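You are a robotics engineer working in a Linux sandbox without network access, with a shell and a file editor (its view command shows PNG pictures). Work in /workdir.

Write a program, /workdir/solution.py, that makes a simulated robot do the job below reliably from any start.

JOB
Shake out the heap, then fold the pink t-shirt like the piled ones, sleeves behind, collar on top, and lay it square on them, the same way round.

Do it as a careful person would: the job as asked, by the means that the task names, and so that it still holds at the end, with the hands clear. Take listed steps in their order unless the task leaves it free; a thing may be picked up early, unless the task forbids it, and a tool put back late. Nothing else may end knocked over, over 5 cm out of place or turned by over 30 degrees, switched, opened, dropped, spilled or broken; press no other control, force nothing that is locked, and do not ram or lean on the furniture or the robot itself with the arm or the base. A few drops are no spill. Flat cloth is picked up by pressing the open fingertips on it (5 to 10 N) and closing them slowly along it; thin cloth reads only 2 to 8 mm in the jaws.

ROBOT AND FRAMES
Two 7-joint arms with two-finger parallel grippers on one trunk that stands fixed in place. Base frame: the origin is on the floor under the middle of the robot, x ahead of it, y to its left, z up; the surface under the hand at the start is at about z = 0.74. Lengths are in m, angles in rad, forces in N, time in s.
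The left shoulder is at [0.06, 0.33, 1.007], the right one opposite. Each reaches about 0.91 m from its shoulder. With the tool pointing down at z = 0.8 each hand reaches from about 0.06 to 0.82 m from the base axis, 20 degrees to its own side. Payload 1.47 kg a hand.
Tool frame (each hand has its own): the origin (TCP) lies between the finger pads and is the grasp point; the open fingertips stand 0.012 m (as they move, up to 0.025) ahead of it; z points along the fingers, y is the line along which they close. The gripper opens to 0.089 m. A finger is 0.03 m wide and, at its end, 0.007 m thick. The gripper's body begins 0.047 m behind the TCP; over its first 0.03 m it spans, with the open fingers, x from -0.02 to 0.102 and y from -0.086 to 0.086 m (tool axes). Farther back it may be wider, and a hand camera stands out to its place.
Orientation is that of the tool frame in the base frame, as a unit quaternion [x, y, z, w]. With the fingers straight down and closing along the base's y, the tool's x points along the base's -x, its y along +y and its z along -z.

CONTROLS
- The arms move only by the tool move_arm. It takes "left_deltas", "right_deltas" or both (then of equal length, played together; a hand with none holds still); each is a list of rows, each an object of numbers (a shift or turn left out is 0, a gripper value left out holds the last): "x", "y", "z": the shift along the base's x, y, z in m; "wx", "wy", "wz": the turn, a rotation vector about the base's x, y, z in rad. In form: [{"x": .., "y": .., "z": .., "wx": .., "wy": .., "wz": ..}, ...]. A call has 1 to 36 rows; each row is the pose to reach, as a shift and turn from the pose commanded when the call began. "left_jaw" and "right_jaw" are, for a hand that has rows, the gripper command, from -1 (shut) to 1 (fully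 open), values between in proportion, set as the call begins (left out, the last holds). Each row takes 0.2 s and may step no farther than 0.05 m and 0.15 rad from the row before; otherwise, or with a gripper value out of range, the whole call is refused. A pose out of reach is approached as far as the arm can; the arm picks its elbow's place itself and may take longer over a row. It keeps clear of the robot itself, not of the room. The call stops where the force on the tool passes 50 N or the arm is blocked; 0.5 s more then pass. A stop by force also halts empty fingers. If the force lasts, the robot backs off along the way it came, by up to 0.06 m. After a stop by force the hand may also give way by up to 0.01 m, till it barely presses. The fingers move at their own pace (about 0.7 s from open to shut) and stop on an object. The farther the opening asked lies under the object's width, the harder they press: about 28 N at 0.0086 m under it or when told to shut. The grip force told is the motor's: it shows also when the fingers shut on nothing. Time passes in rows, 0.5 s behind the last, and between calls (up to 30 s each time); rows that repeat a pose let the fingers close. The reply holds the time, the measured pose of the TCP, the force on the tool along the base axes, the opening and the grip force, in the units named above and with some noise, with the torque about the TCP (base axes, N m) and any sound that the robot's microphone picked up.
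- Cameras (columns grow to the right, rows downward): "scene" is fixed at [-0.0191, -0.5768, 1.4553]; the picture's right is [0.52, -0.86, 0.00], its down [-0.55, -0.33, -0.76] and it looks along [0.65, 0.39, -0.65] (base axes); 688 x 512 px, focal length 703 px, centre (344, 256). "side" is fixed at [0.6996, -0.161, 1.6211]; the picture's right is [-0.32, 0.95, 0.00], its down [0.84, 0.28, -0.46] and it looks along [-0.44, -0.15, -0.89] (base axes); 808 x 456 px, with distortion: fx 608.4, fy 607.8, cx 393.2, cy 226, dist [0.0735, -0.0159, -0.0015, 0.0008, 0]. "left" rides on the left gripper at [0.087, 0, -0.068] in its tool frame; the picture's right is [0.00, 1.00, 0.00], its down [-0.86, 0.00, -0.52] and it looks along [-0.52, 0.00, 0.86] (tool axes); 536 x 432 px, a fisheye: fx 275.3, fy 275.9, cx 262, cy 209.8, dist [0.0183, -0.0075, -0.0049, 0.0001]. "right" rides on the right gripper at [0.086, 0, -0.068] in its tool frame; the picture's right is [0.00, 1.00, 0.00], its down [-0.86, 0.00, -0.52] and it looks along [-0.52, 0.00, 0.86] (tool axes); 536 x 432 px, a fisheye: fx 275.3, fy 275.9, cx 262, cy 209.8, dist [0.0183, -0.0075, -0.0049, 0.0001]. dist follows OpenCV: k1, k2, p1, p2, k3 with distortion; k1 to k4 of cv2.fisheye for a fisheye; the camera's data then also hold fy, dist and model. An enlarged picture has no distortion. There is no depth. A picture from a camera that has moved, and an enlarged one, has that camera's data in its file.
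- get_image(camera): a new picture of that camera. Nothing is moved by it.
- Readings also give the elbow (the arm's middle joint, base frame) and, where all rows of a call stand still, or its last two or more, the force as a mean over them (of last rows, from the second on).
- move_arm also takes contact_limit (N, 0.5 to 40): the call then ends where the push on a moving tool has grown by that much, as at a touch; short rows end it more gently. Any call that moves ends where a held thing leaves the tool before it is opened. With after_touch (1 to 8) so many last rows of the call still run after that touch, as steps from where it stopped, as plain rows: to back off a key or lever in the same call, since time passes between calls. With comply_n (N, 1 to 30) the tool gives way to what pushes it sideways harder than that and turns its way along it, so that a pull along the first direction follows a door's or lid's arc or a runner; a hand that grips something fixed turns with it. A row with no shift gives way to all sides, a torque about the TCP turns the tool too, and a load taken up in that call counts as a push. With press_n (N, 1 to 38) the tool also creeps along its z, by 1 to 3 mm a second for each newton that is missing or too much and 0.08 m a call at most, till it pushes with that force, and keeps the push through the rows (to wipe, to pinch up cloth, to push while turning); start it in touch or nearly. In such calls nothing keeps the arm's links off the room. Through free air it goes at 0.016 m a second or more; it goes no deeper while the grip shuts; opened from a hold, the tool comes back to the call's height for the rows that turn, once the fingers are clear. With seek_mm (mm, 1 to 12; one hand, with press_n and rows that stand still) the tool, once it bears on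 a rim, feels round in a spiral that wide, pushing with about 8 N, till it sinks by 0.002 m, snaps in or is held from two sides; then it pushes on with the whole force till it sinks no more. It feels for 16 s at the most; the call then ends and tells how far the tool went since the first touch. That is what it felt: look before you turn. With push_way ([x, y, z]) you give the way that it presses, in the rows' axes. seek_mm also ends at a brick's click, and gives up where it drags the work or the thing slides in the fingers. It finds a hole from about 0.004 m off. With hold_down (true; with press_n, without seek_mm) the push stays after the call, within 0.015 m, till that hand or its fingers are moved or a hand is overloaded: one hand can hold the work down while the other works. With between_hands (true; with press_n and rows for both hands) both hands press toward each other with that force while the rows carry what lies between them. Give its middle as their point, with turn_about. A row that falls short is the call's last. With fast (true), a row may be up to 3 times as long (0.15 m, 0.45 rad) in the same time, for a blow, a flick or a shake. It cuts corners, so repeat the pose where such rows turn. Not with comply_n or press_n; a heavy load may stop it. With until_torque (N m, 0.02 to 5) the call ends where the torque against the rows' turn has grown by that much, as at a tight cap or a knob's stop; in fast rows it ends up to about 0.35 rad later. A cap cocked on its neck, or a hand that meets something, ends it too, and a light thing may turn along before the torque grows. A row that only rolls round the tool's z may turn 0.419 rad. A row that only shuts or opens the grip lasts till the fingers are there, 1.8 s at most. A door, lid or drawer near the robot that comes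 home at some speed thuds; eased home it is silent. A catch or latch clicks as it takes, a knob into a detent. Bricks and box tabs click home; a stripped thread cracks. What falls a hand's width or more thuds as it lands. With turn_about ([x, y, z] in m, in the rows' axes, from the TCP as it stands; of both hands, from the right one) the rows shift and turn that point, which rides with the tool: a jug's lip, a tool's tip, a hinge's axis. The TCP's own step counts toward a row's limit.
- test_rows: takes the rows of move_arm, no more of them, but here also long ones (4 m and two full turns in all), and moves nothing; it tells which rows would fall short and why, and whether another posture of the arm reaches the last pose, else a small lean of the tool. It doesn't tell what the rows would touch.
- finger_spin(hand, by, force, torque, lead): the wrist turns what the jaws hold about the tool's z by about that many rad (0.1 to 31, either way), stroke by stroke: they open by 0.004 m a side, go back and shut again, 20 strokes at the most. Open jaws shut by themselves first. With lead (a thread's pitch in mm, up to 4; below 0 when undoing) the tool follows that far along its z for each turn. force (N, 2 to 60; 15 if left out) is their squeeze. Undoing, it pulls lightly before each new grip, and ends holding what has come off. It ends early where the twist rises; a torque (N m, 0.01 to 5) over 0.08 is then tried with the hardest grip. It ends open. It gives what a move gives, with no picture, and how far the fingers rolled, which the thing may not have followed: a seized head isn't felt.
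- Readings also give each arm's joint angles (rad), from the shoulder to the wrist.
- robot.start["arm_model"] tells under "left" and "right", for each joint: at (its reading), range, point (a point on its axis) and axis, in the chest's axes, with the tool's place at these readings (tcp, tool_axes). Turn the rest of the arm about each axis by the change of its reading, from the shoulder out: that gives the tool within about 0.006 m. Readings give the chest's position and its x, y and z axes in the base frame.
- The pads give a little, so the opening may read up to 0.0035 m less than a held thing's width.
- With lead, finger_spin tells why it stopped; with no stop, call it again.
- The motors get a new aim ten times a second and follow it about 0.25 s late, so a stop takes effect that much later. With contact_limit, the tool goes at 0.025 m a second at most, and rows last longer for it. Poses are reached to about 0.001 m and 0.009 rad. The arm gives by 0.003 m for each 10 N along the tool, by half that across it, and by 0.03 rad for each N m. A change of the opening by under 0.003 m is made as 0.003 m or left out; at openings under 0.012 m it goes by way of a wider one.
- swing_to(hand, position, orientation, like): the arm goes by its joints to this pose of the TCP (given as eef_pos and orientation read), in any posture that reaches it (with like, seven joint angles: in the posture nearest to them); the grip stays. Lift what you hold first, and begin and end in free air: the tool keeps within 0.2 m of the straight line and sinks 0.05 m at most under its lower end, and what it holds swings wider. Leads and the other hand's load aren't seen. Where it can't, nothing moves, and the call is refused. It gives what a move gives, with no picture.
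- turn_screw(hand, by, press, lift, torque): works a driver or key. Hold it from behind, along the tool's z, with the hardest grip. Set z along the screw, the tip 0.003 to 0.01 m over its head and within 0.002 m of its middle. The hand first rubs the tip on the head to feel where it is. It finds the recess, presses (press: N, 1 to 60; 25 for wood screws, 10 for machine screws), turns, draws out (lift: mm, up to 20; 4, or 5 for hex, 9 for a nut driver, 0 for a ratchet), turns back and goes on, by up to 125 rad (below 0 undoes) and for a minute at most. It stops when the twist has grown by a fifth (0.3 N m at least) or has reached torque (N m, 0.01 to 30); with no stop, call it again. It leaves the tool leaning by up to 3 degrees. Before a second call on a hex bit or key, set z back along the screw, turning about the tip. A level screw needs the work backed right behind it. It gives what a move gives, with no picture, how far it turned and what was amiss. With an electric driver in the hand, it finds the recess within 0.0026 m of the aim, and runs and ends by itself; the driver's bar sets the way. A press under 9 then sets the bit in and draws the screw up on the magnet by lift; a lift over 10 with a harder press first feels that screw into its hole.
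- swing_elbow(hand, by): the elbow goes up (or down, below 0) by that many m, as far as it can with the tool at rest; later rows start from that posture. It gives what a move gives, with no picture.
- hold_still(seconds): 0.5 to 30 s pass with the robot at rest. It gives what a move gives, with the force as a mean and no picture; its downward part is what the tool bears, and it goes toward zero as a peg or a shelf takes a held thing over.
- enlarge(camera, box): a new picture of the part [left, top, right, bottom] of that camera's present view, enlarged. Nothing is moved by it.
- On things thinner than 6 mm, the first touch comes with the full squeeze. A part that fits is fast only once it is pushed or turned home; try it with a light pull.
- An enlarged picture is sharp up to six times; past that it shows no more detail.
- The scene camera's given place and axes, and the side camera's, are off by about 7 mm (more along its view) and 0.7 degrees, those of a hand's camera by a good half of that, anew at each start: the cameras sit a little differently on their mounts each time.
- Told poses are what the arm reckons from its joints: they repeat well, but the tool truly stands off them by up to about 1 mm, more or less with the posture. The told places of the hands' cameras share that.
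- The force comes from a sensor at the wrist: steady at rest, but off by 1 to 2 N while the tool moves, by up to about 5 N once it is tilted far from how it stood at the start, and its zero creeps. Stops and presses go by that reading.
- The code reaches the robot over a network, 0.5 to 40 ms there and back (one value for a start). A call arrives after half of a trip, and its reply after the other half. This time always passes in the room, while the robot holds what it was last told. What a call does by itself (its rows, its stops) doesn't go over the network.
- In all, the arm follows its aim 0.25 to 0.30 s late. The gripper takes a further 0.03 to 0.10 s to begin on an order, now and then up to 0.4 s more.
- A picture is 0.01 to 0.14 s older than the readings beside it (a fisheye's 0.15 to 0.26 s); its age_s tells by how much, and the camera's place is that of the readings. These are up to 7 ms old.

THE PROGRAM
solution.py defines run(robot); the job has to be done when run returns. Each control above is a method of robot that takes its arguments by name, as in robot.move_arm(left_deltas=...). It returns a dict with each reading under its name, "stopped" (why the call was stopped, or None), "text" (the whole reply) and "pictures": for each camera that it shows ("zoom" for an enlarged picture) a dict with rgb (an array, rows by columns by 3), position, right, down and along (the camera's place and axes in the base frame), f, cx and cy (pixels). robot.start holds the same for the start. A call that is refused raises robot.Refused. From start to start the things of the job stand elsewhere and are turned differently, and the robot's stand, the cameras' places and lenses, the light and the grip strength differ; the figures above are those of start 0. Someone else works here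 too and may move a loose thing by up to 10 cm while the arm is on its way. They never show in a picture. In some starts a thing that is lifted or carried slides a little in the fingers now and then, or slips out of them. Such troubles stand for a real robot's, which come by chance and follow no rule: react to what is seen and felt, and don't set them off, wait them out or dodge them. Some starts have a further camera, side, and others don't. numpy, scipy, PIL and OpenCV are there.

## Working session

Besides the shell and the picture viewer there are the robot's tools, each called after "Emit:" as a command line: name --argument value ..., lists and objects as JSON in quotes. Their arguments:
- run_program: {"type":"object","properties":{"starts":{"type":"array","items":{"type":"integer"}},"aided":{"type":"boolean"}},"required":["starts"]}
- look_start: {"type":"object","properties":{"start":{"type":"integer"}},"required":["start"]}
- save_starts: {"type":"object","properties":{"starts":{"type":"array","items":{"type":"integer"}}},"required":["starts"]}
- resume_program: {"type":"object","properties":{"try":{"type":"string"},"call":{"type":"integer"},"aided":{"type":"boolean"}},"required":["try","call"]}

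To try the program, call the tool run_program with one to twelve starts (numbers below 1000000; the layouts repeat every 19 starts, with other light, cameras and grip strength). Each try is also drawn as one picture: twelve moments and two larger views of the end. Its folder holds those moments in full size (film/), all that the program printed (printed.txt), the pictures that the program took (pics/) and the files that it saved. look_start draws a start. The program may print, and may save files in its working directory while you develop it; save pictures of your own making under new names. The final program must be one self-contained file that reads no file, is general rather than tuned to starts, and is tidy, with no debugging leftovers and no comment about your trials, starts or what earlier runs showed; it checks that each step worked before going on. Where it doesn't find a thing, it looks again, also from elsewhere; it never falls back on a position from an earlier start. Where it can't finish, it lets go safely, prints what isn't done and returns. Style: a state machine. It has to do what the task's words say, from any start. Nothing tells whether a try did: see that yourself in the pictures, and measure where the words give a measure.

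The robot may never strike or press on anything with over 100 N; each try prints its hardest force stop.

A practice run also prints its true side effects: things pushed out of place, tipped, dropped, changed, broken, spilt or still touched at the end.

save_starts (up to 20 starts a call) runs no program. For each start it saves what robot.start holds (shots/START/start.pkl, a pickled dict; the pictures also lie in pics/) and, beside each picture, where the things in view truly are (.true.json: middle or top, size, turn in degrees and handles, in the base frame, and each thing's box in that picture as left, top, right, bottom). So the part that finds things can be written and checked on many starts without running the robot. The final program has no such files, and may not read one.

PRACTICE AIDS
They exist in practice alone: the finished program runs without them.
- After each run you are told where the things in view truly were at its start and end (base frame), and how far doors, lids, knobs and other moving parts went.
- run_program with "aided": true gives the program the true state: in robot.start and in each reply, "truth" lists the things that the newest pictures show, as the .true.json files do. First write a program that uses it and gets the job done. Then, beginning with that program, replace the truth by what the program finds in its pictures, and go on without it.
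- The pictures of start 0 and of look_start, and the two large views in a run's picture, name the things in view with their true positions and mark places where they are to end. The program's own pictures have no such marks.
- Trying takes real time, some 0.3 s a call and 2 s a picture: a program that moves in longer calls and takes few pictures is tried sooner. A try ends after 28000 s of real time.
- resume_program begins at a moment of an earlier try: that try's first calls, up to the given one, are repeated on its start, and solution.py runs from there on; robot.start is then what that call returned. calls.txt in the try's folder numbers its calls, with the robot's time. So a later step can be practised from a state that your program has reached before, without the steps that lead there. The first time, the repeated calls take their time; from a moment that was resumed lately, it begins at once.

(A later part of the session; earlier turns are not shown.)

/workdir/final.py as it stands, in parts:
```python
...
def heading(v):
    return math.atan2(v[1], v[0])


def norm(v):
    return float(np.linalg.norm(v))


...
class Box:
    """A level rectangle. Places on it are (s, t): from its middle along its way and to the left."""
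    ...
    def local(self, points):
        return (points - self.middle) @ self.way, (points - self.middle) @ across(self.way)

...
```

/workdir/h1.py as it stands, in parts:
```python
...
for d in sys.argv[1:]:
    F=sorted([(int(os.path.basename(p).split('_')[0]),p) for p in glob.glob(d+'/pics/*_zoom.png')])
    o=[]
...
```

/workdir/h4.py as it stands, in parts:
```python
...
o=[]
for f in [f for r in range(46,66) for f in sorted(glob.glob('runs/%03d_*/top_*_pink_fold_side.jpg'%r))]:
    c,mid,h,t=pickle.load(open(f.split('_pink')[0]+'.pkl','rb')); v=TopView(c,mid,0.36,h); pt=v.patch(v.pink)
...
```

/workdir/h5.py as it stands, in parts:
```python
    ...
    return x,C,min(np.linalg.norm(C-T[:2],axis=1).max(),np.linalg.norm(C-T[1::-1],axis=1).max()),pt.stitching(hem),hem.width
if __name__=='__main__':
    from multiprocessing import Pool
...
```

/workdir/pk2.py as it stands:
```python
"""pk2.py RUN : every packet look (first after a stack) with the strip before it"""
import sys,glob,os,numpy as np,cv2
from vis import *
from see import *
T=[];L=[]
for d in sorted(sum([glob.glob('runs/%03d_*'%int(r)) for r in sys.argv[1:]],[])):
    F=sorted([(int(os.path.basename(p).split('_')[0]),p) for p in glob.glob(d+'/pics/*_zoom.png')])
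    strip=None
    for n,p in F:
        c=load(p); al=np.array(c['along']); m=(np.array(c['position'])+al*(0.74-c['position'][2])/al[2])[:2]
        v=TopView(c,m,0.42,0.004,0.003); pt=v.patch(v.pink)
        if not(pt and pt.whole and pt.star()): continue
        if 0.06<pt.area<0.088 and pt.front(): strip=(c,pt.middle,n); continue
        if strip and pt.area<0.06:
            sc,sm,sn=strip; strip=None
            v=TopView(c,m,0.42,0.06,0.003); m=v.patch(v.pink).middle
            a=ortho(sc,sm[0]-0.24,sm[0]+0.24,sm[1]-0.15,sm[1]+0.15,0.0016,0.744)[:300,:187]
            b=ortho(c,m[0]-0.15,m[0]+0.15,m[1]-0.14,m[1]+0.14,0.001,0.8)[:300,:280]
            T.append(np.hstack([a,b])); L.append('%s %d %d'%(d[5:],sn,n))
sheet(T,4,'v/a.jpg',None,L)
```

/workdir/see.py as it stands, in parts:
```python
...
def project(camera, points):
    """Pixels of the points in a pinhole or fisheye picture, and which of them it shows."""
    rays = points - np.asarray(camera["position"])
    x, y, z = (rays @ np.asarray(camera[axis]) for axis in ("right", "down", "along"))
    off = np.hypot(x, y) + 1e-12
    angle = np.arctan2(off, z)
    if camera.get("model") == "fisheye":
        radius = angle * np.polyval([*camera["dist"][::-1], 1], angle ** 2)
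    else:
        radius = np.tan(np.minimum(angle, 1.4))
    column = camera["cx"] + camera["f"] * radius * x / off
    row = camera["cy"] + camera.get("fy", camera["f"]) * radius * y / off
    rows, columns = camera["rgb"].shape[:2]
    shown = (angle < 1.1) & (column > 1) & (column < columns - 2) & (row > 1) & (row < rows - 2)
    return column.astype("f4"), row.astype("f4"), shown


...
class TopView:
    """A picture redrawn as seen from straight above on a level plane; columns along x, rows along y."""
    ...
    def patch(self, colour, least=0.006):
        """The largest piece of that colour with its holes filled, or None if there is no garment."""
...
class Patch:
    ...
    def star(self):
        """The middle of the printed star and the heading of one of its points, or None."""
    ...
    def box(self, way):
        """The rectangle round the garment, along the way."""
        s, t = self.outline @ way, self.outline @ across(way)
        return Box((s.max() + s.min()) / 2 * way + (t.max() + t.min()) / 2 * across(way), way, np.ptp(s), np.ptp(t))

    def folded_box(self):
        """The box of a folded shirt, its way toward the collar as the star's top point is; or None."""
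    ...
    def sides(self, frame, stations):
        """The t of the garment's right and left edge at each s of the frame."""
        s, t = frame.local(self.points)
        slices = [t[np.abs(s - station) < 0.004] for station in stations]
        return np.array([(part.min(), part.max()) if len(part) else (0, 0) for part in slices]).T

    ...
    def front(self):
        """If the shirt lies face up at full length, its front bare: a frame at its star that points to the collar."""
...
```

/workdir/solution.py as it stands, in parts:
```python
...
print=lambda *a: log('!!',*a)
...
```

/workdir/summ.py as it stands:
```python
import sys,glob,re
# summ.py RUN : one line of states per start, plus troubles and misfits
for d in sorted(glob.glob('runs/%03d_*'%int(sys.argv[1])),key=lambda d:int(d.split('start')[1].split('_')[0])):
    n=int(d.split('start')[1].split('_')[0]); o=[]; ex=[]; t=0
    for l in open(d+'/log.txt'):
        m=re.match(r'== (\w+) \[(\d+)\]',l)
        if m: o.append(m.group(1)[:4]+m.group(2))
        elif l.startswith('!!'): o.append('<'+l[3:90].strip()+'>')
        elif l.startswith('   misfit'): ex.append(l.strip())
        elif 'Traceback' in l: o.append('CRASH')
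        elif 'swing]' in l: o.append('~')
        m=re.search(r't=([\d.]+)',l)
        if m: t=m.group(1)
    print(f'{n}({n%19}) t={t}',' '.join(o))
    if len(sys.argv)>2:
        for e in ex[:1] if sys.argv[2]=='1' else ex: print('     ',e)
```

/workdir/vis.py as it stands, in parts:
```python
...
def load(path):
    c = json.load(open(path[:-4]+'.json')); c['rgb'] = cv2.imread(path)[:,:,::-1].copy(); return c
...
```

Emit:
run_program --starts '[196,206,197,205,194,201,190,193,195,200,203,199]' --aided true

```text
start 196: the program ran to its end; ended at 683 s after 421 calls; force stops 0; side effects: none; picture: runs/067_start196/film.png
truly, at the start (base frame, m): pink t-shirt middle [0.524, 0.118, 0.766], its own corners (two of the hem, then the upper outer ends) [[0.543, 0.119, 0.741], [0.489, 0.158, 0.741], [0.454, 0.182, 0.745], [0.615, 0.078, 0.741]], the middle of its top edge [0.477, 0.223, 0.741], 24% lying open; folded teal t-shirt middle [0.437, -0.236, 0.771], turned -96.0 degrees; folded purple t-shirt middle [0.443, -0.241, 0.75], turned -97.0 degrees
truly, at the end (base frame, m): pink t-shirt middle [0.426, -0.244, 0.798], its own corners (two of the hem, then the upper outer ends) [[0.531, -0.215, 0.788], [0.504, -0.308, 0.789], [0.5, -0.239, 0.803], [0.46, -0.259, 0.793]], the middle of its top edge [0.524, -0.251, 0.783], 27% lying open; folded teal t-shirt middle [0.437, -0.236, 0.771], turned -96.0 degrees; folded purple t-shirt middle [0.443, -0.241, 0.75], turned -97.0 degrees

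start 206: the program ran to its end; ended at 797 s after 468 calls; force stops 0; side effects: tee pile was pushed out of place; picture: runs/067_start206/film.png
truly, at the start (base frame, m): pink t-shirt middle [0.537, -0.475, 0.766], its own corners (two of the hem, then the upper outer ends) [[0.552, -0.488, 0.741], [0.54, -0.422, 0.741], [0.532, -0.381, 0.745], [0.574, -0.567, 0.741]], the middle of its top edge [0.577, -0.367, 0.741], 24% lying open; folded teal t-shirt middle [0.5, -0.741, 0.771], turned -98.0 degrees; folded purple t-shirt middle [0.507, -0.748, 0.75], turned -99.0 degrees
truly, at the end (base frame, m): pink t-shirt middle [0.537, -0.256, 0.796], its own corners (two of the hem, then the upper outer ends) [[0.639, -0.219, 0.787], [0.642, -0.295, 0.788], [0.592, -0.258, 0.79], [0.578, -0.284, 0.795]], the middle of its top edge [0.64, -0.263, 0.783], 26% lying open; folded teal t-shirt middle [0.54, -0.252, 0.771], turned -92.0 degrees; folded purple t-shirt middle [0.546, -0.255, 0.75], turned -92.0 degrees

start 197: the program ran to its end; ended at 698 s after 420 calls; force stops 0; side effects: none; picture: runs/067_start197/film.png
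truly, at the start (base frame, m): pink t-shirt middle [0.56, 0.079, 0.766], its own corners (two of the hem, then the upper outer ends) [[0.576, 0.069, 0.741], [0.553, 0.132, 0.741], [0.538, 0.171, 0.745], [0.612, -0.005, 0.741]], the middle of its top edge [0.58, 0.192, 0.741], 24% lying open; folded teal t-shirt middle [0.46, -0.198, 0.771], turned -94.0 degrees; folded purple t-shirt middle [0.466, -0.2, 0.75], turned -95.0 degrees
truly, at the end (base frame, m): pink t-shirt middle [0.452, -0.191, 0.793], its own corners (two of the hem, then the upper outer ends) [[0.559, -0.102, 0.777], [0.533, -0.275, 0.796], [0.507, -0.207, 0.792], [0.535, -0.162, 0.793]], the middle of its top edge [0.551, -0.204, 0.788], 31% lying open; folded teal t-shirt middle [0.46, -0.197, 0.771], turned -94.0 degrees; folded purple t-shirt middle [0.466, -0.2, 0.75], turned -95.0 degrees

start 205: the program ran to its end; ended at 753 s after 440 calls; force stops 0; side effects: tee pile was pushed out of place; picture: runs/067_start205/film.png
truly, at the start (base frame, m): pink t-shirt middle [0.542, -0.385, 0.766], its own corners (two of the hem, then the upper outer ends) [[0.559, -0.392, 0.741], [0.529, -0.333, 0.741], [0.51, -0.295, 0.745], [0.603, -0.462, 0.741]], the middle of its top edge [0.549, -0.27, 0.741], 24% lying open; folded teal t-shirt middle [0.548, -0.711, 0.771], turned -69.0 degrees; folded purple t-shirt middle [0.554, -0.708, 0.75], turned -70.0 degrees
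truly, at the end (base frame, m): pink t-shirt middle [0.487, -0.231, 0.796], its own corners (two of the hem, then the upper outer ends) [[0.607, -0.19, 0.796], [0.571, -0.298, 0.796], [0.52, -0.203, 0.797], [0.52, -0.283, 0.791]], the middle of its top edge [0.593, -0.217, 0.791], 27% lying open; folded teal t-shirt middle [0.491, -0.232, 0.771], turned -92.0 degrees; folded purple t-shirt middle [0.499, -0.239, 0.75], turned -92.0 degrees

start 194: the program ran to its end; ended at 861 s after 513 calls; force stops 0; side effects: tee pile was pushed out of place; picture: runs/067_start194/film.png
truly, at the start (base frame, m): pink t-shirt middle [0.593, -0.067, 0.766], its own corners (two of the hem, then the upper outer ends) [[0.607, -0.08, 0.741], [0.598, -0.013, 0.741], [0.592, 0.028, 0.745], [0.625, -0.16, 0.741]], the middle of its top edge [0.638, 0.039, 0.741], 24% lying open; folded teal t-shirt middle [0.609, -0.306, 0.771], turned -89.0 degrees
truly, at the end (base frame, m): pink t-shirt middle [0.605, -0.181, 0.796], its own corners (two of the hem, then the upper outer ends) [[0.687, -0.136, 0.79], [0.701, -0.219, 0.786], [0.642, -0.168, 0.802], [0.677, -0.217, 0.798]], the middle of its top edge [0.709, -0.191, 0.783], 27% lying open; folded teal t-shirt middle [0.611, -0.186, 0.771], turned -91.0 degrees; folded purple t-shirt middle [0.617, -0.188, 0.75], turned -91.0 degrees

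start 201: the program ran to its end; ended at 726 s after 429 calls; force stops 0; side effects: tee pile was pushed out of place; picture: runs/067_start201/film.png
truly, at the start (base frame, m): pink t-shirt middle [0.572, -0.449, 0.766], its own corners (two of the hem, then the upper outer ends) [[0.589, -0.459, 0.741], [0.565, -0.396, 0.741], [0.55, -0.357, 0.745], [0.625, -0.533, 0.741]], the middle of its top edge [0.591, -0.336, 0.741], 24% lying open; folded teal t-shirt middle [0.559, -0.751, 0.771], turned -67.0 degrees; folded purple t-shirt middle [0.565, -0.749, 0.75], turned -68.0 degrees
truly, at the end (base frame, m): pink t-shirt middle [0.471, -0.235, 0.797], its own corners (two of the hem, then the upper outer ends) [[0.551, -0.223, 0.795], [0.558, -0.269, 0.793], [0.522, -0.196, 0.794], [0.528, -0.28, 0.809]], the middle of its top edge [0.576, -0.242, 0.786], 26% lying open; folded teal t-shirt middle [0.48, -0.234, 0.771], turned -93.0 degrees; folded purple t-shirt middle [0.488, -0.244, 0.75], turned -93.0 degrees

start 190: the program ran to its end; ended at 842 s after 502 calls; force stops 0; side effects: tee pile was pushed out of place; picture: runs/067_start190/film.png
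truly, at the start (base frame, m): pink t-shirt middle [0.555, -0.416, 0.766], its own corners (two of the hem, then the upper outer ends) [[0.572, -0.425, 0.741], [0.543, -0.364, 0.741], [0.525, -0.326, 0.745], [0.614, -0.496, 0.741]], the middle of its top edge [0.565, -0.302, 0.741], 23% lying open; folded teal t-shirt middle [0.441, -0.633, 0.771], turned -89.0 degrees; folded purple t-shirt middle [0.448, -0.632, 0.75], turned -90.0 degrees
truly, at the end (base frame, m): pink t-shirt middle [0.455, -0.242, 0.796], its own corners (two of the hem, then the upper outer ends) [[0.553, -0.198, 0.791], [0.532, -0.264, 0.805], [0.5, -0.22, 0.79], [0.499, -0.272, 0.794]], the middle of its top edge [0.562, -0.26, 0.785], 26% lying open; folded teal t-shirt middle [0.47, -0.246, 0.771], turned -95.0 degrees; folded purple t-shirt middle [0.475, -0.251, 0.75], turned -95.0 degrees

start 193: the program ran to its end; ended at 771 s after 452 calls; force stops 0; side effects: none; picture: runs/067_start193/film.png
truly, at the start (base frame, m): pink t-shirt middle [0.4, -0.232, 0.766], its own corners (two of the hem, then the upper outer ends) [[0.417, -0.239, 0.741], [0.385, -0.181, 0.741], [0.364, -0.144, 0.745], [0.464, -0.308, 0.741]], the middle of its top edge [0.403, -0.117, 0.741], 24% lying open; folded teal t-shirt middle [0.343, -0.56, 0.771], turned -80.0 degrees; folded purple t-shirt middle [0.351, -0.552, 0.75], turned -81.0 degrees
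truly, at the end (base frame, m): pink t-shirt middle [0.417, 0.002, 0.757], its own corners (two of the hem, then the upper outer ends) [[0.35, -0.11, 0.742], [0.39, -0.227, 0.742], [0.498, 0.001, 0.75], [0.363, 0.072, 0.743]], the middle of its top edge [0.418, 0.164, 0.745], 38% lying open

start 195: the program ran to its end; ended at 828 s after 501 calls; force stops 0; side effects: none; picture: runs/067_start195/film.png
truly, at the start (base frame, m): pink t-shirt middle [0.42, 0.003, 0.766], its own corners (two of the hem, then the upper outer ends) [[0.434, -0.011, 0.741], [0.426, 0.056, 0.741], [0.42, 0.097, 0.745], [0.451, -0.091, 0.741]], the middle of its top edge [0.466, 0.108, 0.741], 24% lying open; folded teal t-shirt middle [0.457, -0.325, 0.771], turned -99.0 degrees; folded purple t-shirt middle [0.463, -0.333, 0.75], turned -100.0 degrees
truly, at the end (base frame, m): pink t-shirt middle [0.446, -0.307, 0.795], its own corners (two of the hem, then the upper outer ends) [[0.554, -0.275, 0.786], [0.53, -0.385, 0.796], [0.514, -0.308, 0.802], [0.478, -0.312, 0.786]], the middle of its top edge [0.552, -0.315, 0.783], 28% lying open; folded teal t-shirt middle [0.457, -0.314, 0.771], turned -98.0 degrees; folded purple t-shirt middle [0.462, -0.325, 0.75], turned -99.0 degrees

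start 200: the program ran to its end; ended at 753 s after 452 calls; force stops 0; side effects: tee pile was pushed out of place; picture: runs/067_start200/film.png
truly, at the start (base frame, m): pink t-shirt middle [0.584, -0.382, 0.766], its own corners (two of the hem, then the upper outer ends) [[0.602, -0.385, 0.741], [0.557, -0.336, 0.741], [0.528, -0.305, 0.745], [0.663, -0.44, 0.741]], the middle of its top edge [0.559, -0.27, 0.741], 24% lying open; folded teal t-shirt middle [0.447, -0.705, 0.771], turned -89.0 degrees; folded purple t-shirt middle [0.454, -0.704, 0.75], turned -90.0 degrees
truly, at the end (base frame, m): pink t-shirt middle [0.473, -0.251, 0.795], its own corners (two of the hem, then the upper outer ends) [[0.579, -0.22, 0.786], [0.559, -0.329, 0.787], [0.538, -0.232, 0.793], [0.512, -0.28, 0.797]], the middle of its top edge [0.581, -0.252, 0.784], 28% lying open; folded teal t-shirt middle [0.48, -0.249, 0.771], turned -95.0 degrees; folded purple t-shirt middle [0.485, -0.254, 0.75], turned -95.0 degrees

start 203: the program ran to its end; ended at 785 s after 463 calls; force stops 0; side effects: none; picture: runs/067_start203/film.png
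truly, at the start (base frame, m): pink t-shirt middle [0.485, -0.392, 0.766], its own corners (two of the hem, then the upper outer ends) [[0.503, -0.398, 0.741], [0.467, -0.341, 0.741], [0.444, -0.306, 0.745], [0.553, -0.463, 0.741]], the middle of its top edge [0.481, -0.277, 0.741], 24% lying open; folded teal t-shirt middle [0.459, -0.636, 0.771], turned -85.0 degrees
truly, at the end (base frame, m): pink t-shirt middle [0.517, -0.025, 0.747], its own corners (two of the hem, then the upper outer ends) [[0.544, -0.253, 0.753], [0.583, -0.095, 0.765], [0.469, 0.212, 0.76], [0.473, -0.226, 0.743]], the middle of its top edge [0.402, 0.022, 0.742], 52% lying open

start 199: the program ran to its end; ended at 856 s after 500 calls; force stops 0; side effects: none; picture: runs/067_start199/film.png
truly, at the start (base frame, m): pink t-shirt middle [0.512, 0.03, 0.766], its own corners (two of the hem, then the upper outer ends) [[0.527, 0.019, 0.741], [0.51, 0.083, 0.741], [0.498, 0.124, 0.745], [0.556, -0.059, 0.741]], the middle of its top edge [0.542, 0.141, 0.741], 24% lying open; folded teal t-shirt middle [0.559, -0.263, 0.771], turned -77.0 degrees; folded purple t-shirt middle [0.566, -0.255, 0.75], turned -78.0 degrees
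truly, at the end (base frame, m): pink t-shirt middle [0.548, -0.268, 0.794], its own corners (two of the hem, then the upper outer ends) [[0.643, -0.227, 0.79], [0.658, -0.334, 0.805], [0.567, -0.215, 0.795], [0.596, -0.282, 0.787]], the middle of its top edge [0.651, -0.22, 0.786], 28% lying open; folded teal t-shirt middle [0.559, -0.263, 0.771], turned -77.0 degrees; folded purple t-shirt middle [0.566, -0.255, 0.75], turned -78.0 degrees
```

```bash
cd /workdir; python summ.py 67 | sed -E 's/~ //g; s/<The shirt is taken off the pile again: forced.>/|/g'; grep -h -B1 FAULT runs/067_*/log.txt | grep -v "^--" | paste - - | sed -E 's/\[[^]]*\]( *FAULT)/\1/; s/ +/ /g; s/inset.*//' | cut -c1-190
```

```text
190(0) t=842.1 surv0 draw17 shak31 draw47 shak61 shak77 spre93 <FLIP> draw112 shak126 shak142 spre161 draw179 shak193 spre212 fold235 fold248 fetc261 stac277 chec296 | draw301 retu315 shak332 spre349 draw366 shak380 shak396 spre412 fold431 fold444 fetc457 stac473 chec499 | <Not done: the pink t-shirt lies on the pile, but forced.>
193(3) t=771.3 surv0 draw17 shak31 shak47 spre63 <FLIP> draw83 shak97 shak113 spre129 draw150 shak164 shak180 shak196 spre212 fold232 fold245 fetc261 stac277 chec291 | draw296 retu311 shak328 spre347 draw369 shak383 spre399 fold422 draw438 <Not done: the pink t-shirt lies on the pile, but forced.>
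194(4) t=861.0 surv0 draw22 shak36 spre52 <FLIP> draw69 shak83 shak99 shak115 spre131 draw148 shak162 shak178 spre194 fold211 fold224 fetc237 stac251 chec265 | draw268 retu282 shak299 spre315 fold332 fold348 fetc361 stac375 chec389 | draw392 retu406 shak423 spre439 fold456 fold469 fetc482 stac496 chec510 | <Not done: the pink t-shirt lies on the pile, but forced.>
195(5) t=827.9 surv0 draw19 shak33 spre49 fold66 fold79 fetc95 stac109 chec123 | draw128 retu142 shak161 shak179 spre195 fold212 fold225 fetc238 stac241 chec255 | draw258 shak272 shak291 spre307 fold324 fold339 fetc352 stac355 chec371 | draw376 shak390 shak406 shak422 spre438 fold455 fold468 fetc481 stac484 chec498 | <Not done: the pink t-shirt lies on the pile, but forced.>
196(6) t=683.4 surv0 draw19 shak33 shak52 spre68 <FLIP> draw85 shak99 shak115 <SHAKE_OUT: a hand holds no cloth> shak127 spre143 fold160 fold173 fetc186 stac190 chec209 | draw212 shak228 shak244 spre261 fold279 fold292 draw305 shak319 spre335 fold352 fold365 fold378 fetc394 stac397 chec416 | <Not done: the pink t-shirt lies on the pile, but forced.>
197(7) t=698.4 surv0 draw20 shak36 shak52 spre68 <FLIP> draw85 shak99 spre115 draw132 shak146 spre162 fold179 fold192 fetc205 stac208 chec222 | draw227 shak241 spre257 fold274 fold290 fetc303 stac306 chec320 | draw325 shak339 spre355 fold372 fold385 fetc398 stac401 chec415 | <Not done: the pink t-shirt lies on the pile, but forced.>
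199(9) t=856.3 surv0 draw19 shak33 shak49 spre65 <FLIP> draw82 shak96 spre112 draw129 shak143 spre161 fold178 fold191 fetc204 stac207 chec221 | draw225 shak241 shak257 shak273 draw289 shak303 shak319 spre335 draw352 shak366 spre382 draw399 shak415 spre431 fold448 fold461 fetc474 stac477 chec496 | <Not done: the pink t-shirt lies on the pile, but forced.>
200(10) t=752.8 surv0 draw20 shak34 shak50 spre66 <FLIP> draw83 shak97 shak113 spre129 draw148 shak162 draw181 shak202 spre218 fold235 fold248 fetc261 stac277 chec291 | draw295 retu309 draw327 shak341 shak357 spre373 fold390 fold403 fetc419 stac433 chec447 | <Not done: the pink t-shirt lies on the pile, but forced.>
201(11) t=726.0 surv0 draw17 shak31 shak47 draw63 draw77 spre91 draw108 shak122 shak138 spre154 draw171 shak185 spre201 fold220 fold233 fetc246 fetc265 stac279 chec298 | draw301 retu315 shak332 spre348 fold365 fold378 fetc391 stac407 chec426 | <Not done: the pink t-shirt lies on the pile, but forced.>
203(13) t=785.0 surv0 draw20 shak34 draw50 shak64 shak80 spre96 <FLIP> draw115 shak129 spre145 draw162 shak176 shak192 shak208 spre224 fold243 fold256 fetc269 stac285 chec299 | draw303 retu317 shak334 spre353 fold372 draw385 shak401 shak417 shak433 draw449 <Not done: the pink t-shirt lies on the pile, but forced.>
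205(15) t=752.6 surv0 draw20 shak34 draw50 spre64 <FLIP> draw81 shak95 spre111 draw130 shak144 spre160 fold182 fold195 fetc208 stac227 chec241 | draw244 retu260 shak277 spre295 draw314 shak328 shak344 spre360 fold379 fold392 fetc406 stac423 chec437 | <Not done: the pink t-shirt lies on the pile, but forced.>
206(16) t=796.6 surv0 draw17 shak31 shak47 shak63 spre79 <FLIP> draw101 shak115 shak131 draw147 shak163 shak179 spre195 draw213 shak227 <SHAKE_OUT: a hand holds no cloth> draw243 draw257 draw271 draw285 draw299 draw313 shak327 spre343 draw362 shak376 spre392 fold411 fold424 fetc437 stac451 chec465 | <Not done: the pink t-shirt lies on the pile, but forced.>
 misfit [-0.004 0.005 -0.009 0.017] (0.436,-0.260,-5,0.226x0.199) w [0.174 0.173 0.188 0.198 0.189] fill 0.85 crease 0.14 [ 0.035 -0.015 0.04 -0.089 0.022 0.014 0.047 -0.035]	 FAULT a part o
 misfit [-0.007 0.006 0.005 -0.007] (0.465,-0.242,-2,0.231x0.188) w [0.165 0.172 0.183 0.186 0.184] fill 0.89 crease 0.19 [ 0.078 0.054 0.062 -0.013 0.027 0.028 0.03 -0.024]	 FAULT None 
 misfit [-0.003 0.001 0. 0.008] (0.320,-0.253,-1,0.220x0.192) w [0.176 0.176 0.185 0.189 0.188] fill 0.90 crease 0.02 [ 0.092 0.053 0.084 -0.063 0.016 0.014 0.017 -0.036]	 FAULT None 
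 misfit [-0.002 -0.004 -0.01 -0.008] (0.605,-0.198,1,0.220x0.168) w [0.158 0.159 0.164 0.167 0.16 ] fill 0.91 crease 0.08 [ 0.086 0.029 0.088 -0.027 0.041 0.006 0.032 -0.025]	 FAULT it is to
 misfit [-0.003 -0. 0.028 0. ] (0.602,-0.183,5,0.224x0.211) w [0.177 0.182 0.195 0.21 0.206] fill 0.84 crease 0.16 [ 0.073 0.074 0.094 -0.048 0.037 0.018 0.074 0.037]	 FAULT it does not fit 
 misfit [-0.002 -0.002 0.013 -0.004] (0.611,-0.184,3,0.224x0.194) w [0.167 0.173 0.18 0.191 0.194] fill 0.89 crease 0.11 [ 0.077 0.053 0.091 -0.03 0.032 0.02 0.067 -0.029]	 FAULT a part of i
 misfit [-0.005 0.004 0.002 0.005] (0.455,-0.254,-2,0.228x0.195) w [0.171 0.177 0.189 0.195 0.191] fill 0.89 crease 0.12 [ 0.086 0.048 0.085 -0.067 0.037 0.039 0.03 -0.044]	 FAULT None 
 misfit [0.002 0.001 0.003 0.027] (0.453,-0.317,-12,0.236x0.221) w [0.177 0.188 0.201 0.213 0.218] fill 0.85 crease 0.13 [ 0.097 0.035 0.072 -0.084 0.074 -0.02 0.051 -0.058]	 FAULT it does n
 misfit [-0.002 0.002 0.008 0.003] (0.453,-0.309,-7,0.230x0.201) w [0.185 0.183 0.194 0.199 0.194] fill 0.91 crease 0.12 [ 0.082 0.078 0.091 -0.073 0.031 0.038 0.045 -0.035]	 FAULT None 
 misfit [-0.005 0.001 0.01 0.005] (0.452,-0.308,-9,0.225x0.205) w [0.185 0.186 0.198 0.198 0.2 ] fill 0.90 crease 0.12 [ 0.093 0.05 0.085 -0.062 0.058 0.012 0.023 0.003]	 FAULT None 
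 misfit [-0.003 -0.001 -0.002 0.001] (0.437,-0.237,-6,0.227x0.188) w [0.175 0.176 0.181 0.187 0.185] fill 0.90 crease 0.11 [ 0.094 0.034 0.064 -0.031 0.05 0.042 0.019 -0.03 ]	 FAULT None 
 misfit [-0.007 0.002 -0.003 0.017] (0.432,-0.244,-10,0.222x0.201) w [0.184 0.189 0.199 0.2 0.195] fill 0.88 crease 0.05 [ 0.09 0.03 0.072 -0.065 0.061 0.003 0.024 -0.021]	 FAULT a part of i
 misfit [-0.004 -0. 0.014 0.009] (0.455,-0.196,-3,0.223x0.210) w [0.176 0.184 0.195 0.206 0.206] fill 0.86 crease 0.14 [ 0.094 0.062 0.074 -0.057 0.049 0.033 0.02 -0.021]	 FAULT it does not 
 misfit [ 0.001 0.001 -0.004 0.009] (0.456,-0.204,-3,0.230x0.192) w [0.168 0.165 0.18 0.187 0.179] fill 0.86 crease 0.17 [ 0.081 0.021 0.064 -0.071 0.04 0.018 0.042 -0.036]	 FAULT None 
 misfit [-0.007 0.003 0.036 0.014] (0.453,-0.185,-95,0.238x0.225) w [0.183 0.203 0.222 0.233 0.227] fill 0.84 crease 0.12 [ 0.099 0.101 0.081 -0.073 0.052 -0.006 0.078 0.04 ]	 FAULT its prin
 misfit [-0.002 -0.005 0.003 0.005] (0.560,-0.266,13,0.218x0.194) w [0.163 0.168 0.179 0.189 0.192] fill 0.88 crease 0.07 [ 0.1 0.043 0.082 -0.05 0.063 0.021 0.034 0.004]	 FAULT None 
 misfit [-0.002 -0.001 0. 0.013] (0.561,-0.270,11,0.223x0.201) w [0.171 0.178 0.19 0.196 0.195] fill 0.87 crease 0.19 [ 0.09 0.019 0.079 -0.089 0.019 0.049 0.031 -0.023]	 FAULT a part of it 
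 misfit [-0.001 -0. 0.004 0.012] (0.458,-0.254,-5,0.229x0.207) w [0.179 0.182 0.191 0.203 0.205] fill 0.86 crease 0.11 [ 0.093 0.036 0.079 -0.089 0.036 0.032 0.035 -0.025]	 FAULT a part of i
 misfit [-0.002 -0.003 0.005 0.018] (0.484,-0.253,-8,0.231x0.212) w [0.186 0.187 0.196 0.205 0.211] fill 0.87 crease 0.12 [ 0.093 0.038 0.081 -0.072 0.053 0.023 0.031 -0.027]	 FAULT it does 
 misfit [-0.003 -0.003 0.012 0.007] (0.466,-0.248,-1,0.225x0.208) w [0.173 0.177 0.189 0.203 0.204] fill 0.86 crease 0.17 [ 0.099 0.043 0.091 -0.076 0.042 0.025 0.038 -0.035]	 FAULT its coll
 misfit [-0.004 0. -0.002 -0.003] (0.480,-0.242,-1,0.226x0.185) w [0.171 0.173 0.177 0.185 0.183] fill 0.92 crease 0.10 [ 0.068 0.021 0.076 -0.025 0.038 0.047 0.046 -0.037]	 FAULT None 
 misfit [-0.003 0.002 -0.008 0.009] (0.452,-0.268,-5,0.227x0.190) w [0.167 0.171 0.18 0.188 0.185] fill 0.90 crease 0.15 [ 0.055 0.015 0.081 -0.074 0.007 0. 0.045 0.012]	 FAULT None 
 misfit [ 0.003 -0.009 -0.008 0.002] (0.495,-0.249,-7,0.216x0.179) w [0.157 0.164 0.172 0.177 0.175] fill 0.90 crease 0.12 [ 0.106 0.055 0.087 -0.049 0.065 0.041 0.019 -0.007]	 FAULT None 
 misfit [ 0.001 -0.004 0.005 0.001] (0.499,-0.236,-0,0.221x0.188) w [0.17 0.173 0.183 0.186 0.18 ] fill 0.88 crease 0.13 [ 0.11 0.05 0.077 -0.059 0.023 0.035 0.025 -0.045]	 FAULT its collar 
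 misfit [ 0.001 -0.008 0. 0.007] (0.549,-0.255,-1,0.218x0.192) w [0.167 0.17 0.182 0.191 0.191] fill 0.89 crease 0.05 [ 0.095 0.033 0.099 -0.043 0.048 -0.006 0.035 -0.033]	 FAULT None 
```

```bash
cd /workdir; python pk2.py 67
```

```text
(no output)
```

View /workdir/v/a.jpg

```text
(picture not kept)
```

```bash
cd /workdir; cat > pk4.py <<'E'
"""pk4.py RUNS : strip edges about the star axis vs packet edges about its star axis, and about the pile"""
import sys,glob,os,numpy as np,cv2,pickle
from vis import *
from see import *
np.set_printoptions(suppress=True,linewidth=200)
def run(d):
    R=[]
    F=sorted([(int(os.path.basename(p).split('_')[0]),p) for p in glob.glob(d+'/pics/*_zoom.png')])
    strip=None;pile=None;hist=[]
    for n,p in F:
        c=load(p); al=np.array(c['along']); m=(np.array(c['position'])+al*(0.74-c['position'][2])/al[2])[:2]
        v=TopView(c,m,0.42,0.004,0.004); pt=v.patch(v.pink); tl=v.patch(v.teal)
        if tl and tl.whole and tl.area>0.04 and norm(tl.middle-m)<0.17: pile=(c,m)
        if not(pt and pt.whole and pt.star()): continue
        if 0.06<pt.area<0.088 and pt.front(): strip=(c,pt.middle,n); continue
        if strip and pt.area<0.06:
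            sc,sm,sn=strip; strip=None
            v=TopView(sc,sm,0.3); s=v.patch(v.pink); fr=s.front()
            if fr is None or pile is None: continue
            ss=s.sides(fr,[0.09,0.0,-0.09,-0.18,-0.27]); sw=ss[1]-ss[0]; so=-ss.mean(0)
            v=TopView(pile[0],pile[1],0.3,0.037); b=v.patch(v.teal).folded_box(); b=Box(b.middle,b.way,b.length+0.01,b.width+0.008)
            v=TopView(c,m,0.3,0.06); pk=v.patch(v.pink); box=pk.folded_box()
            if norm(box.middle-b.middle)>0.05: continue
            S=pk.sides(b,np.array([0.08,0.04,0,-0.04,-0.08])); s_,t_=b.local(pk.outline)
            mis=np.array([s_.max(),-s_.min(),t_.max(),-t_.min()])-np.repeat([b.length,b.width],2)/2
            med=np.median(np.abs(pk.sides(box,np.linspace(-0.085,0.075,17))).sum(0))
            R.append((d[5:],n,dict(sw=sw,so=so,L=S[1]-b.width/2,R=-S[0]-b.width/2,mis=mis,med=med,star=box.local(pk.star()[0])[1],starp=b.local(pk.star()[0])[1],turn=(heading(b.way)-heading(fr.way))/10,fill=pk.area/box.length/box.width)))
    return R
if __name__=='__main__':
    from multiprocessing import Pool
    with Pool(2) as p: R=sum(p.map(run,sorted(sum([glob.glob('runs/%03d_*'%int(r)) for r in sys.argv[1:]],[])),1),[])
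    pickle.dump(R,open('v/pk.pkl','wb'))
E
python pk4.py 64 66 67; python - <<'E'
import pickle,numpy as np
np.set_printoptions(suppress=True,linewidth=200,precision=1)
R=pickle.load(open('/workdir/v/pk.pkl','rb'))
for run in('064','066','067'):
    r=[x[2] for x in R if x[0].startswith(run)]; print(run,len(r))
    for k in r[0]:
        a=np.array([x[k] for x in r])*1000; print('  ',k,np.round(a.mean(0),1),'sd',np.round(a.std(0),1))
A={k:np.array([x[2][k] for x in R])*1000 for k in R[0][2]}
w=A['sw'][:,:3].mean(1); tot=A['mis'][:,2:].sum(1)
for name,y in(('tot',tot),('med',A['med']),('fill',A['fill'])):
    p=np.polyfit(w-160,y,1); print(name,p,np.std(y-np.polyval(p,w-160)))
p=np.polyfit(A['so'][:,1],A['star'],1); print('star',p,np.std(A['star']-np.polyval(p,A['so'][:,1])))
d=(A['mis'][:,2]-A['mis'][:,3])/2; print('offset',d.mean(),d.std(),[ (k,np.round(np.corrcoef(d,v)[0,1],2)) for k,v in(('so',A['so'][:,1]),('turn',A['turn']),('w',w))])
for lo,hi in((140,152),(152,158),(158,163),(163,168),(168,190)):
    m=(w>=lo)&(w<hi); print(lo,hi,m.sum(),'stick>12',(A['mis'][m].max(1)>12).sum(),'>15',(A['mis'][m].max(1)>15).sum(),'narrow',(A['med'][m]<166).sum(),np.sort(A['med'][m]).round())
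E
```

```text
064 12
   sw [164.2 161.5 161.1 164.2 165.1] sd [ 5.2  5.3  4.4  4.9 10. ]
   so [-1.1  0.7  1.5  2.   1.6] sd [8.5 6.6 7.7 7.4 7.9]
   L [ -2.3  -1.   -4.9  -8.5 -10.4] sd [8.6 7.2 6.1 4.5 4.6]
   R [ 4.3  4.7  0.9 -2.9 -5.5] sd [7.4 8.  5.4 3.8 2.7]
   mis [-3.2  0.5  0.6  6.3] sd [2.6 3.6 7.7 7.5]
   med 180.4 sd 10.6
   star -0.0 sd 7.1
   starp -2.6 sd 8.0
   turn -8.5 sd 12.5
   fill 883.1 sd 28.3
066 18
   sw [164.  161.7 161.3 164.5 167.9] sd [8.1 8.8 8.7 7.7 8.2]
   so [4.2 6.1 8.  7.8 8.6] sd [9.4 7.  6.7 7.1 6.2]
   L [ 4.6  5.   0.4 -4.1 -6.7] sd [11.6 11.5  9.7  7.1  5.2]
   R [ 0.5  2.7 -0.8 -5.2 -8.1] sd [7.1 6.  5.4 4.7 3.8]
   mis [-3.5 -1.5  7.1  4. ] sd [ 2.5  3.  11.2  6.5]
   med 185.8 sd 11.7
   star 4.8 sd 8.1
   starp 5.8 sd 9.1
   turn -17.6 sd 14.6
   fill 875.8 sd 22.3
067 22
   sw [165.8 163.1 163.2 166.2 166.8] sd [6.6 7.  6.6 8.1 8.8]
   so [3.5 5.5 5.6 5.6 5.6] sd [8.2 5.3 3.9 4.3 3.8]
   L [ 2.3  2.  -1.7 -6.1 -7.4] sd [10.5  9.9  8.3  6.   4.8]
   R [ 3.1  5.9  2.3 -2.9 -6.4] sd [9.7 7.9 6.9 5.6 3.2]
   mis [-3.1 -0.   4.5  7.1] sd [ 2.3  3.2 10.7  8.5]
   med 185.5 sd 9.7
   star 4.2 sd 9.4
   starp 4.3 sd 6.9
   turn -15.2 sd 12.9
   fill 878.5 sd 25.0
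tot [1.2 6.8] 11.42715889041661
med [  1.2 180.8] 7.365638645852545
fill [ -0.3 879.5] 24.99519781001604
star [ 1.  -1.2] 5.602836486213993
offset -0.6794147698025443 6.123107634502116 [('so', np.float64(0.09)), ('turn', np.float64(-0.01)), ('w', np.float64(0.13))]
140 152 3 stick>12 0 >15 0 narrow 2 [160. 162. 167.]
152 158 9 stick>12 2 >15 1 narrow 1 [162. 171. 176. 178. 179. 179. 180. 183. 185.]
158 163 11 stick>12 2 >15 1 narrow 0 [168. 176. 178. 179. 179. 180. 182. 183. 186. 194. 195.]
163 168 15 stick>12 6 >15 4 narrow 0 [173. 173. 174. 179. 180. 180. 182. 184. 185. 188. 192. 194. 195. 199. 202.]
168 190 14 stick>12 10 >15 8 narrow 0 [189. 190. 191. 191. 192. 194. 195. 195. 195. 195. 196. 198. 204. 208.]
```

```bash
cd /workdir; grep -n "FOLD_DRIFT =\|STRIP_INSET =\|UNROLL =\|SECOND_FOLD =" runs/064_start171/solution.py runs/066_start190/solution.py | cut -c1-90; cat > pk5.py <<'E'
import sys,glob,os,numpy as np,cv2,pickle
from vis import *
from see import *
ST=[0.07,0.0,-0.09,-0.18,-0.26]
def run(d):
    R=[];seq=[]
    F=sorted([(int(os.path.basename(p).split('_')[0]),p) for p in glob.glob(d+'/pics/*_zoom.png')])
    for n,p in F:
        c=load(p); al=np.array(c['along']); m=(np.array(c['position'])+al*(0.74-c['position'][2])/al[2])[:2]
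        v=TopView(c,m,0.42,0.004,0.004); pt=v.patch(v.pink)
        if not(pt and pt.whole and pt.star() and pt.area>0.06 and pt.front()): continue
        v=TopView(c,pt.middle,0.33); s=v.patch(v.pink); fr=s.front()
        if not fr: continue
        r,l=s.sides(fr,ST); k=(l.max()<0.112)+(r.min()>-0.112)
        seq.append((int(l.max()<0.112)+int(r.min()>-0.112),l,-r,heading(fr.way),n))
        if [x[0] for x in seq[-3:]]==[0,1,2]:
            R.append((d[5:],n,1 if seq[-2][1].max()<0.112 else -1,seq[-3:]))
    return R
if __name__=='__main__':
    from multiprocessing import Pool
    with Pool(2) as p: R=sum(p.map(run,sorted(sum([glob.glob('runs/%03d_*'%int(r)) for r in sys.argv[1:]],[])),1),[])
    pickle.dump(R,open('v/st.pkl','wb'))
    np.set_printoptions(suppress=True,linewidth=200,precision=0)
    for run_ in('064','066','067'):
        for first in(1,-1):
            r=[x[3] for x in R if x[0].startswith(run_) and x[2]==first]
            if not r: continue
            f1=np.array([x[1][1 if first==1 else 2] for x in r])*1000; f2=np.array([x[2][1 if first==1 else 2] for x in r])*1000; s2=np.array([x[2][2 if first==1 else 1] for x in r])*1000
            print(run_,'first','L' if first==1 else 'R',len(r),'first edge',f1.mean(0),'then',f2.mean(0),f2.std(0),'second',s2.mean(0),s2.std(0),'width',(f2+s2).mean().round(),(f2+s2).mean(1).std().round(1),'so',(-first*(f2-s2)[:,1]/2).round())
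E
python pk5.py 64 66 67
```

```text
runs/064_start171/solution.py:788:STRIP_INSET = 0.013         # the strip's edges lie this
runs/064_start171/solution.py:789:UNROLL = 0.012              # the first side fold rolls 
runs/064_start171/solution.py:790:SECOND_FOLD = (-0.015, 0.002)             # the second i
runs/064_start171/solution.py:791:FOLD_DRIFT = 0.003          # and both come to lie this 
runs/066_start190/solution.py:790:STRIP_INSET = 0.0115        # the strip's edges lie this
runs/066_start190/solution.py:791:UNROLL = 0.012              # the first side fold rolls 
runs/066_start190/solution.py:792:SECOND_FOLD = (-0.015, 0.002)             # the second i
runs/066_start190/solution.py:793:FOLD_DRIFT = 0.003          # and both come to lie this 
064 first L 4 first edge [72. 71. 72. 71. 69.] then [75. 78. 80. 83. 87.] [ 6.  6.  8.  9. 13.] second [87. 81. 79. 84. 86.] [9. 9. 9. 7. 6.] width 164.0 4.8 so [13. -2. -5.  1.]
064 first R 7 first edge [77. 75. 73. 72. 72.] then [78. 80. 83. 83. 83.] [7. 7. 7. 7. 6.] second [84. 80. 78. 78. 77.] [8. 9. 8. 8. 8.] width 161.0 5.5 so [10. -9.  5. -2. -4.  8. -6.]
066 first L 8 first edge [71. 66. 63. 64. 63.] then [72. 73. 74. 75. 75.] [3. 4. 6. 7. 7.] second [97. 95. 94. 95. 96.] [4. 4. 6. 6. 5.] width 170.0 2.3 so [15.  7. 11. 13. 17.  9.  8.  8.]
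066 first R 5 first edge [78. 76. 76. 76. 78.] then [78. 81. 83. 84. 85.] [10. 10. 11. 11. 10.] second [79. 74. 72. 74. 74.] [5. 4. 5. 6. 7.] width 157.0 6.3 so [ 6. -9.  4. 13.  4.]
067 first L 6 first edge [72. 66. 65. 66. 63.] then [72. 74. 77. 81. 83.] [4. 4. 5. 5. 5.] second [95. 92. 88. 93. 95.] [2. 3. 3. 2. 2.] width 170.0 3.6 so [ 8. 11. 12.  8.  4. 13.]
067 first R 11 first edge [80. 76. 73. 73. 73.] then [81. 84. 86. 87. 87.] [8. 7. 5. 6. 4.] second [80. 75. 74. 75. 75.] [7. 6. 5. 5. 5.] width 161.0 4.7 so [ 9. -2.  4. -3.  9.  1.  7. 16.  4.  5. -2.]
```

```bash
cd /workdir; grep -n "STRIP_INSET\|FOLD_DRIFT\|SECOND_FOLD\|UNROLL\|inset" *.py | grep -v "^final\|^solution" | head -50; wc -l arms.py see.py tracks.py job.py
```

```text
drv.py:7:    j.fault_of=lambda p,s: log('   FAULT',fo(p,s),'inset',j.inset) or 'forced'
drv.py:19:        r=ch(); j.inset=STRIP_INSET
job.py:34:        self.inset = STRIP_INSET    # corrected after each packet that is taken off again
job.py:221:        half = self.room.pile.width / 2 - self.inset
job.py:395:        line = np.array([0, self.room.pile.width / 2 - self.inset - side * FOLD_DRIFT])
job.py:397:            line[1] -= UNROLL
job.py:399:            line += SECOND_FOLD - np.polyfit(FOLD_STATIONS, other + UNROLL, 1) / 2
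job.py:402:        inset = 0.021 + 0.008 * min(self.arms.misses, 3)
job.py:403:        points = np.array([frame.at(s, side * np.polyval(line, s)) for s in (first + inset, last - inset)])
job.py:500:                self.inset += np.clip(self.misfit(self.cloth)[2:].sum() - 0.003, -0.02, 0.02) / 6
rep.py:22:                        b=c.folded_box(); extra=' mis %s inset %.4f'%(np.round(j.misfit(c)*1000).astype(int),j.inset)
strips.py:12:            r,l=p.sides(fr,FOLD_STATIONS); half=0.0945-STRIP_INSET
tracks.py:7:STRIP_INSET = 0.0135        # the strip's edges lie this far inside the pile's, as it opens while it hangs
tracks.py:8:UNROLL = 0.012              # the first side fold rolls outward by this much while the second is made
tracks.py:9:SECOND_FOLD = (-0.015, 0.002)             # the second is pinched off the wanted edge by this line in s
tracks.py:10:FOLD_DRIFT = 0.003          # and both come to lie this far to the left of where they are pinched
  569 arms.py
  208 see.py
  148 tracks.py
  571 job.py
 1496 total
```

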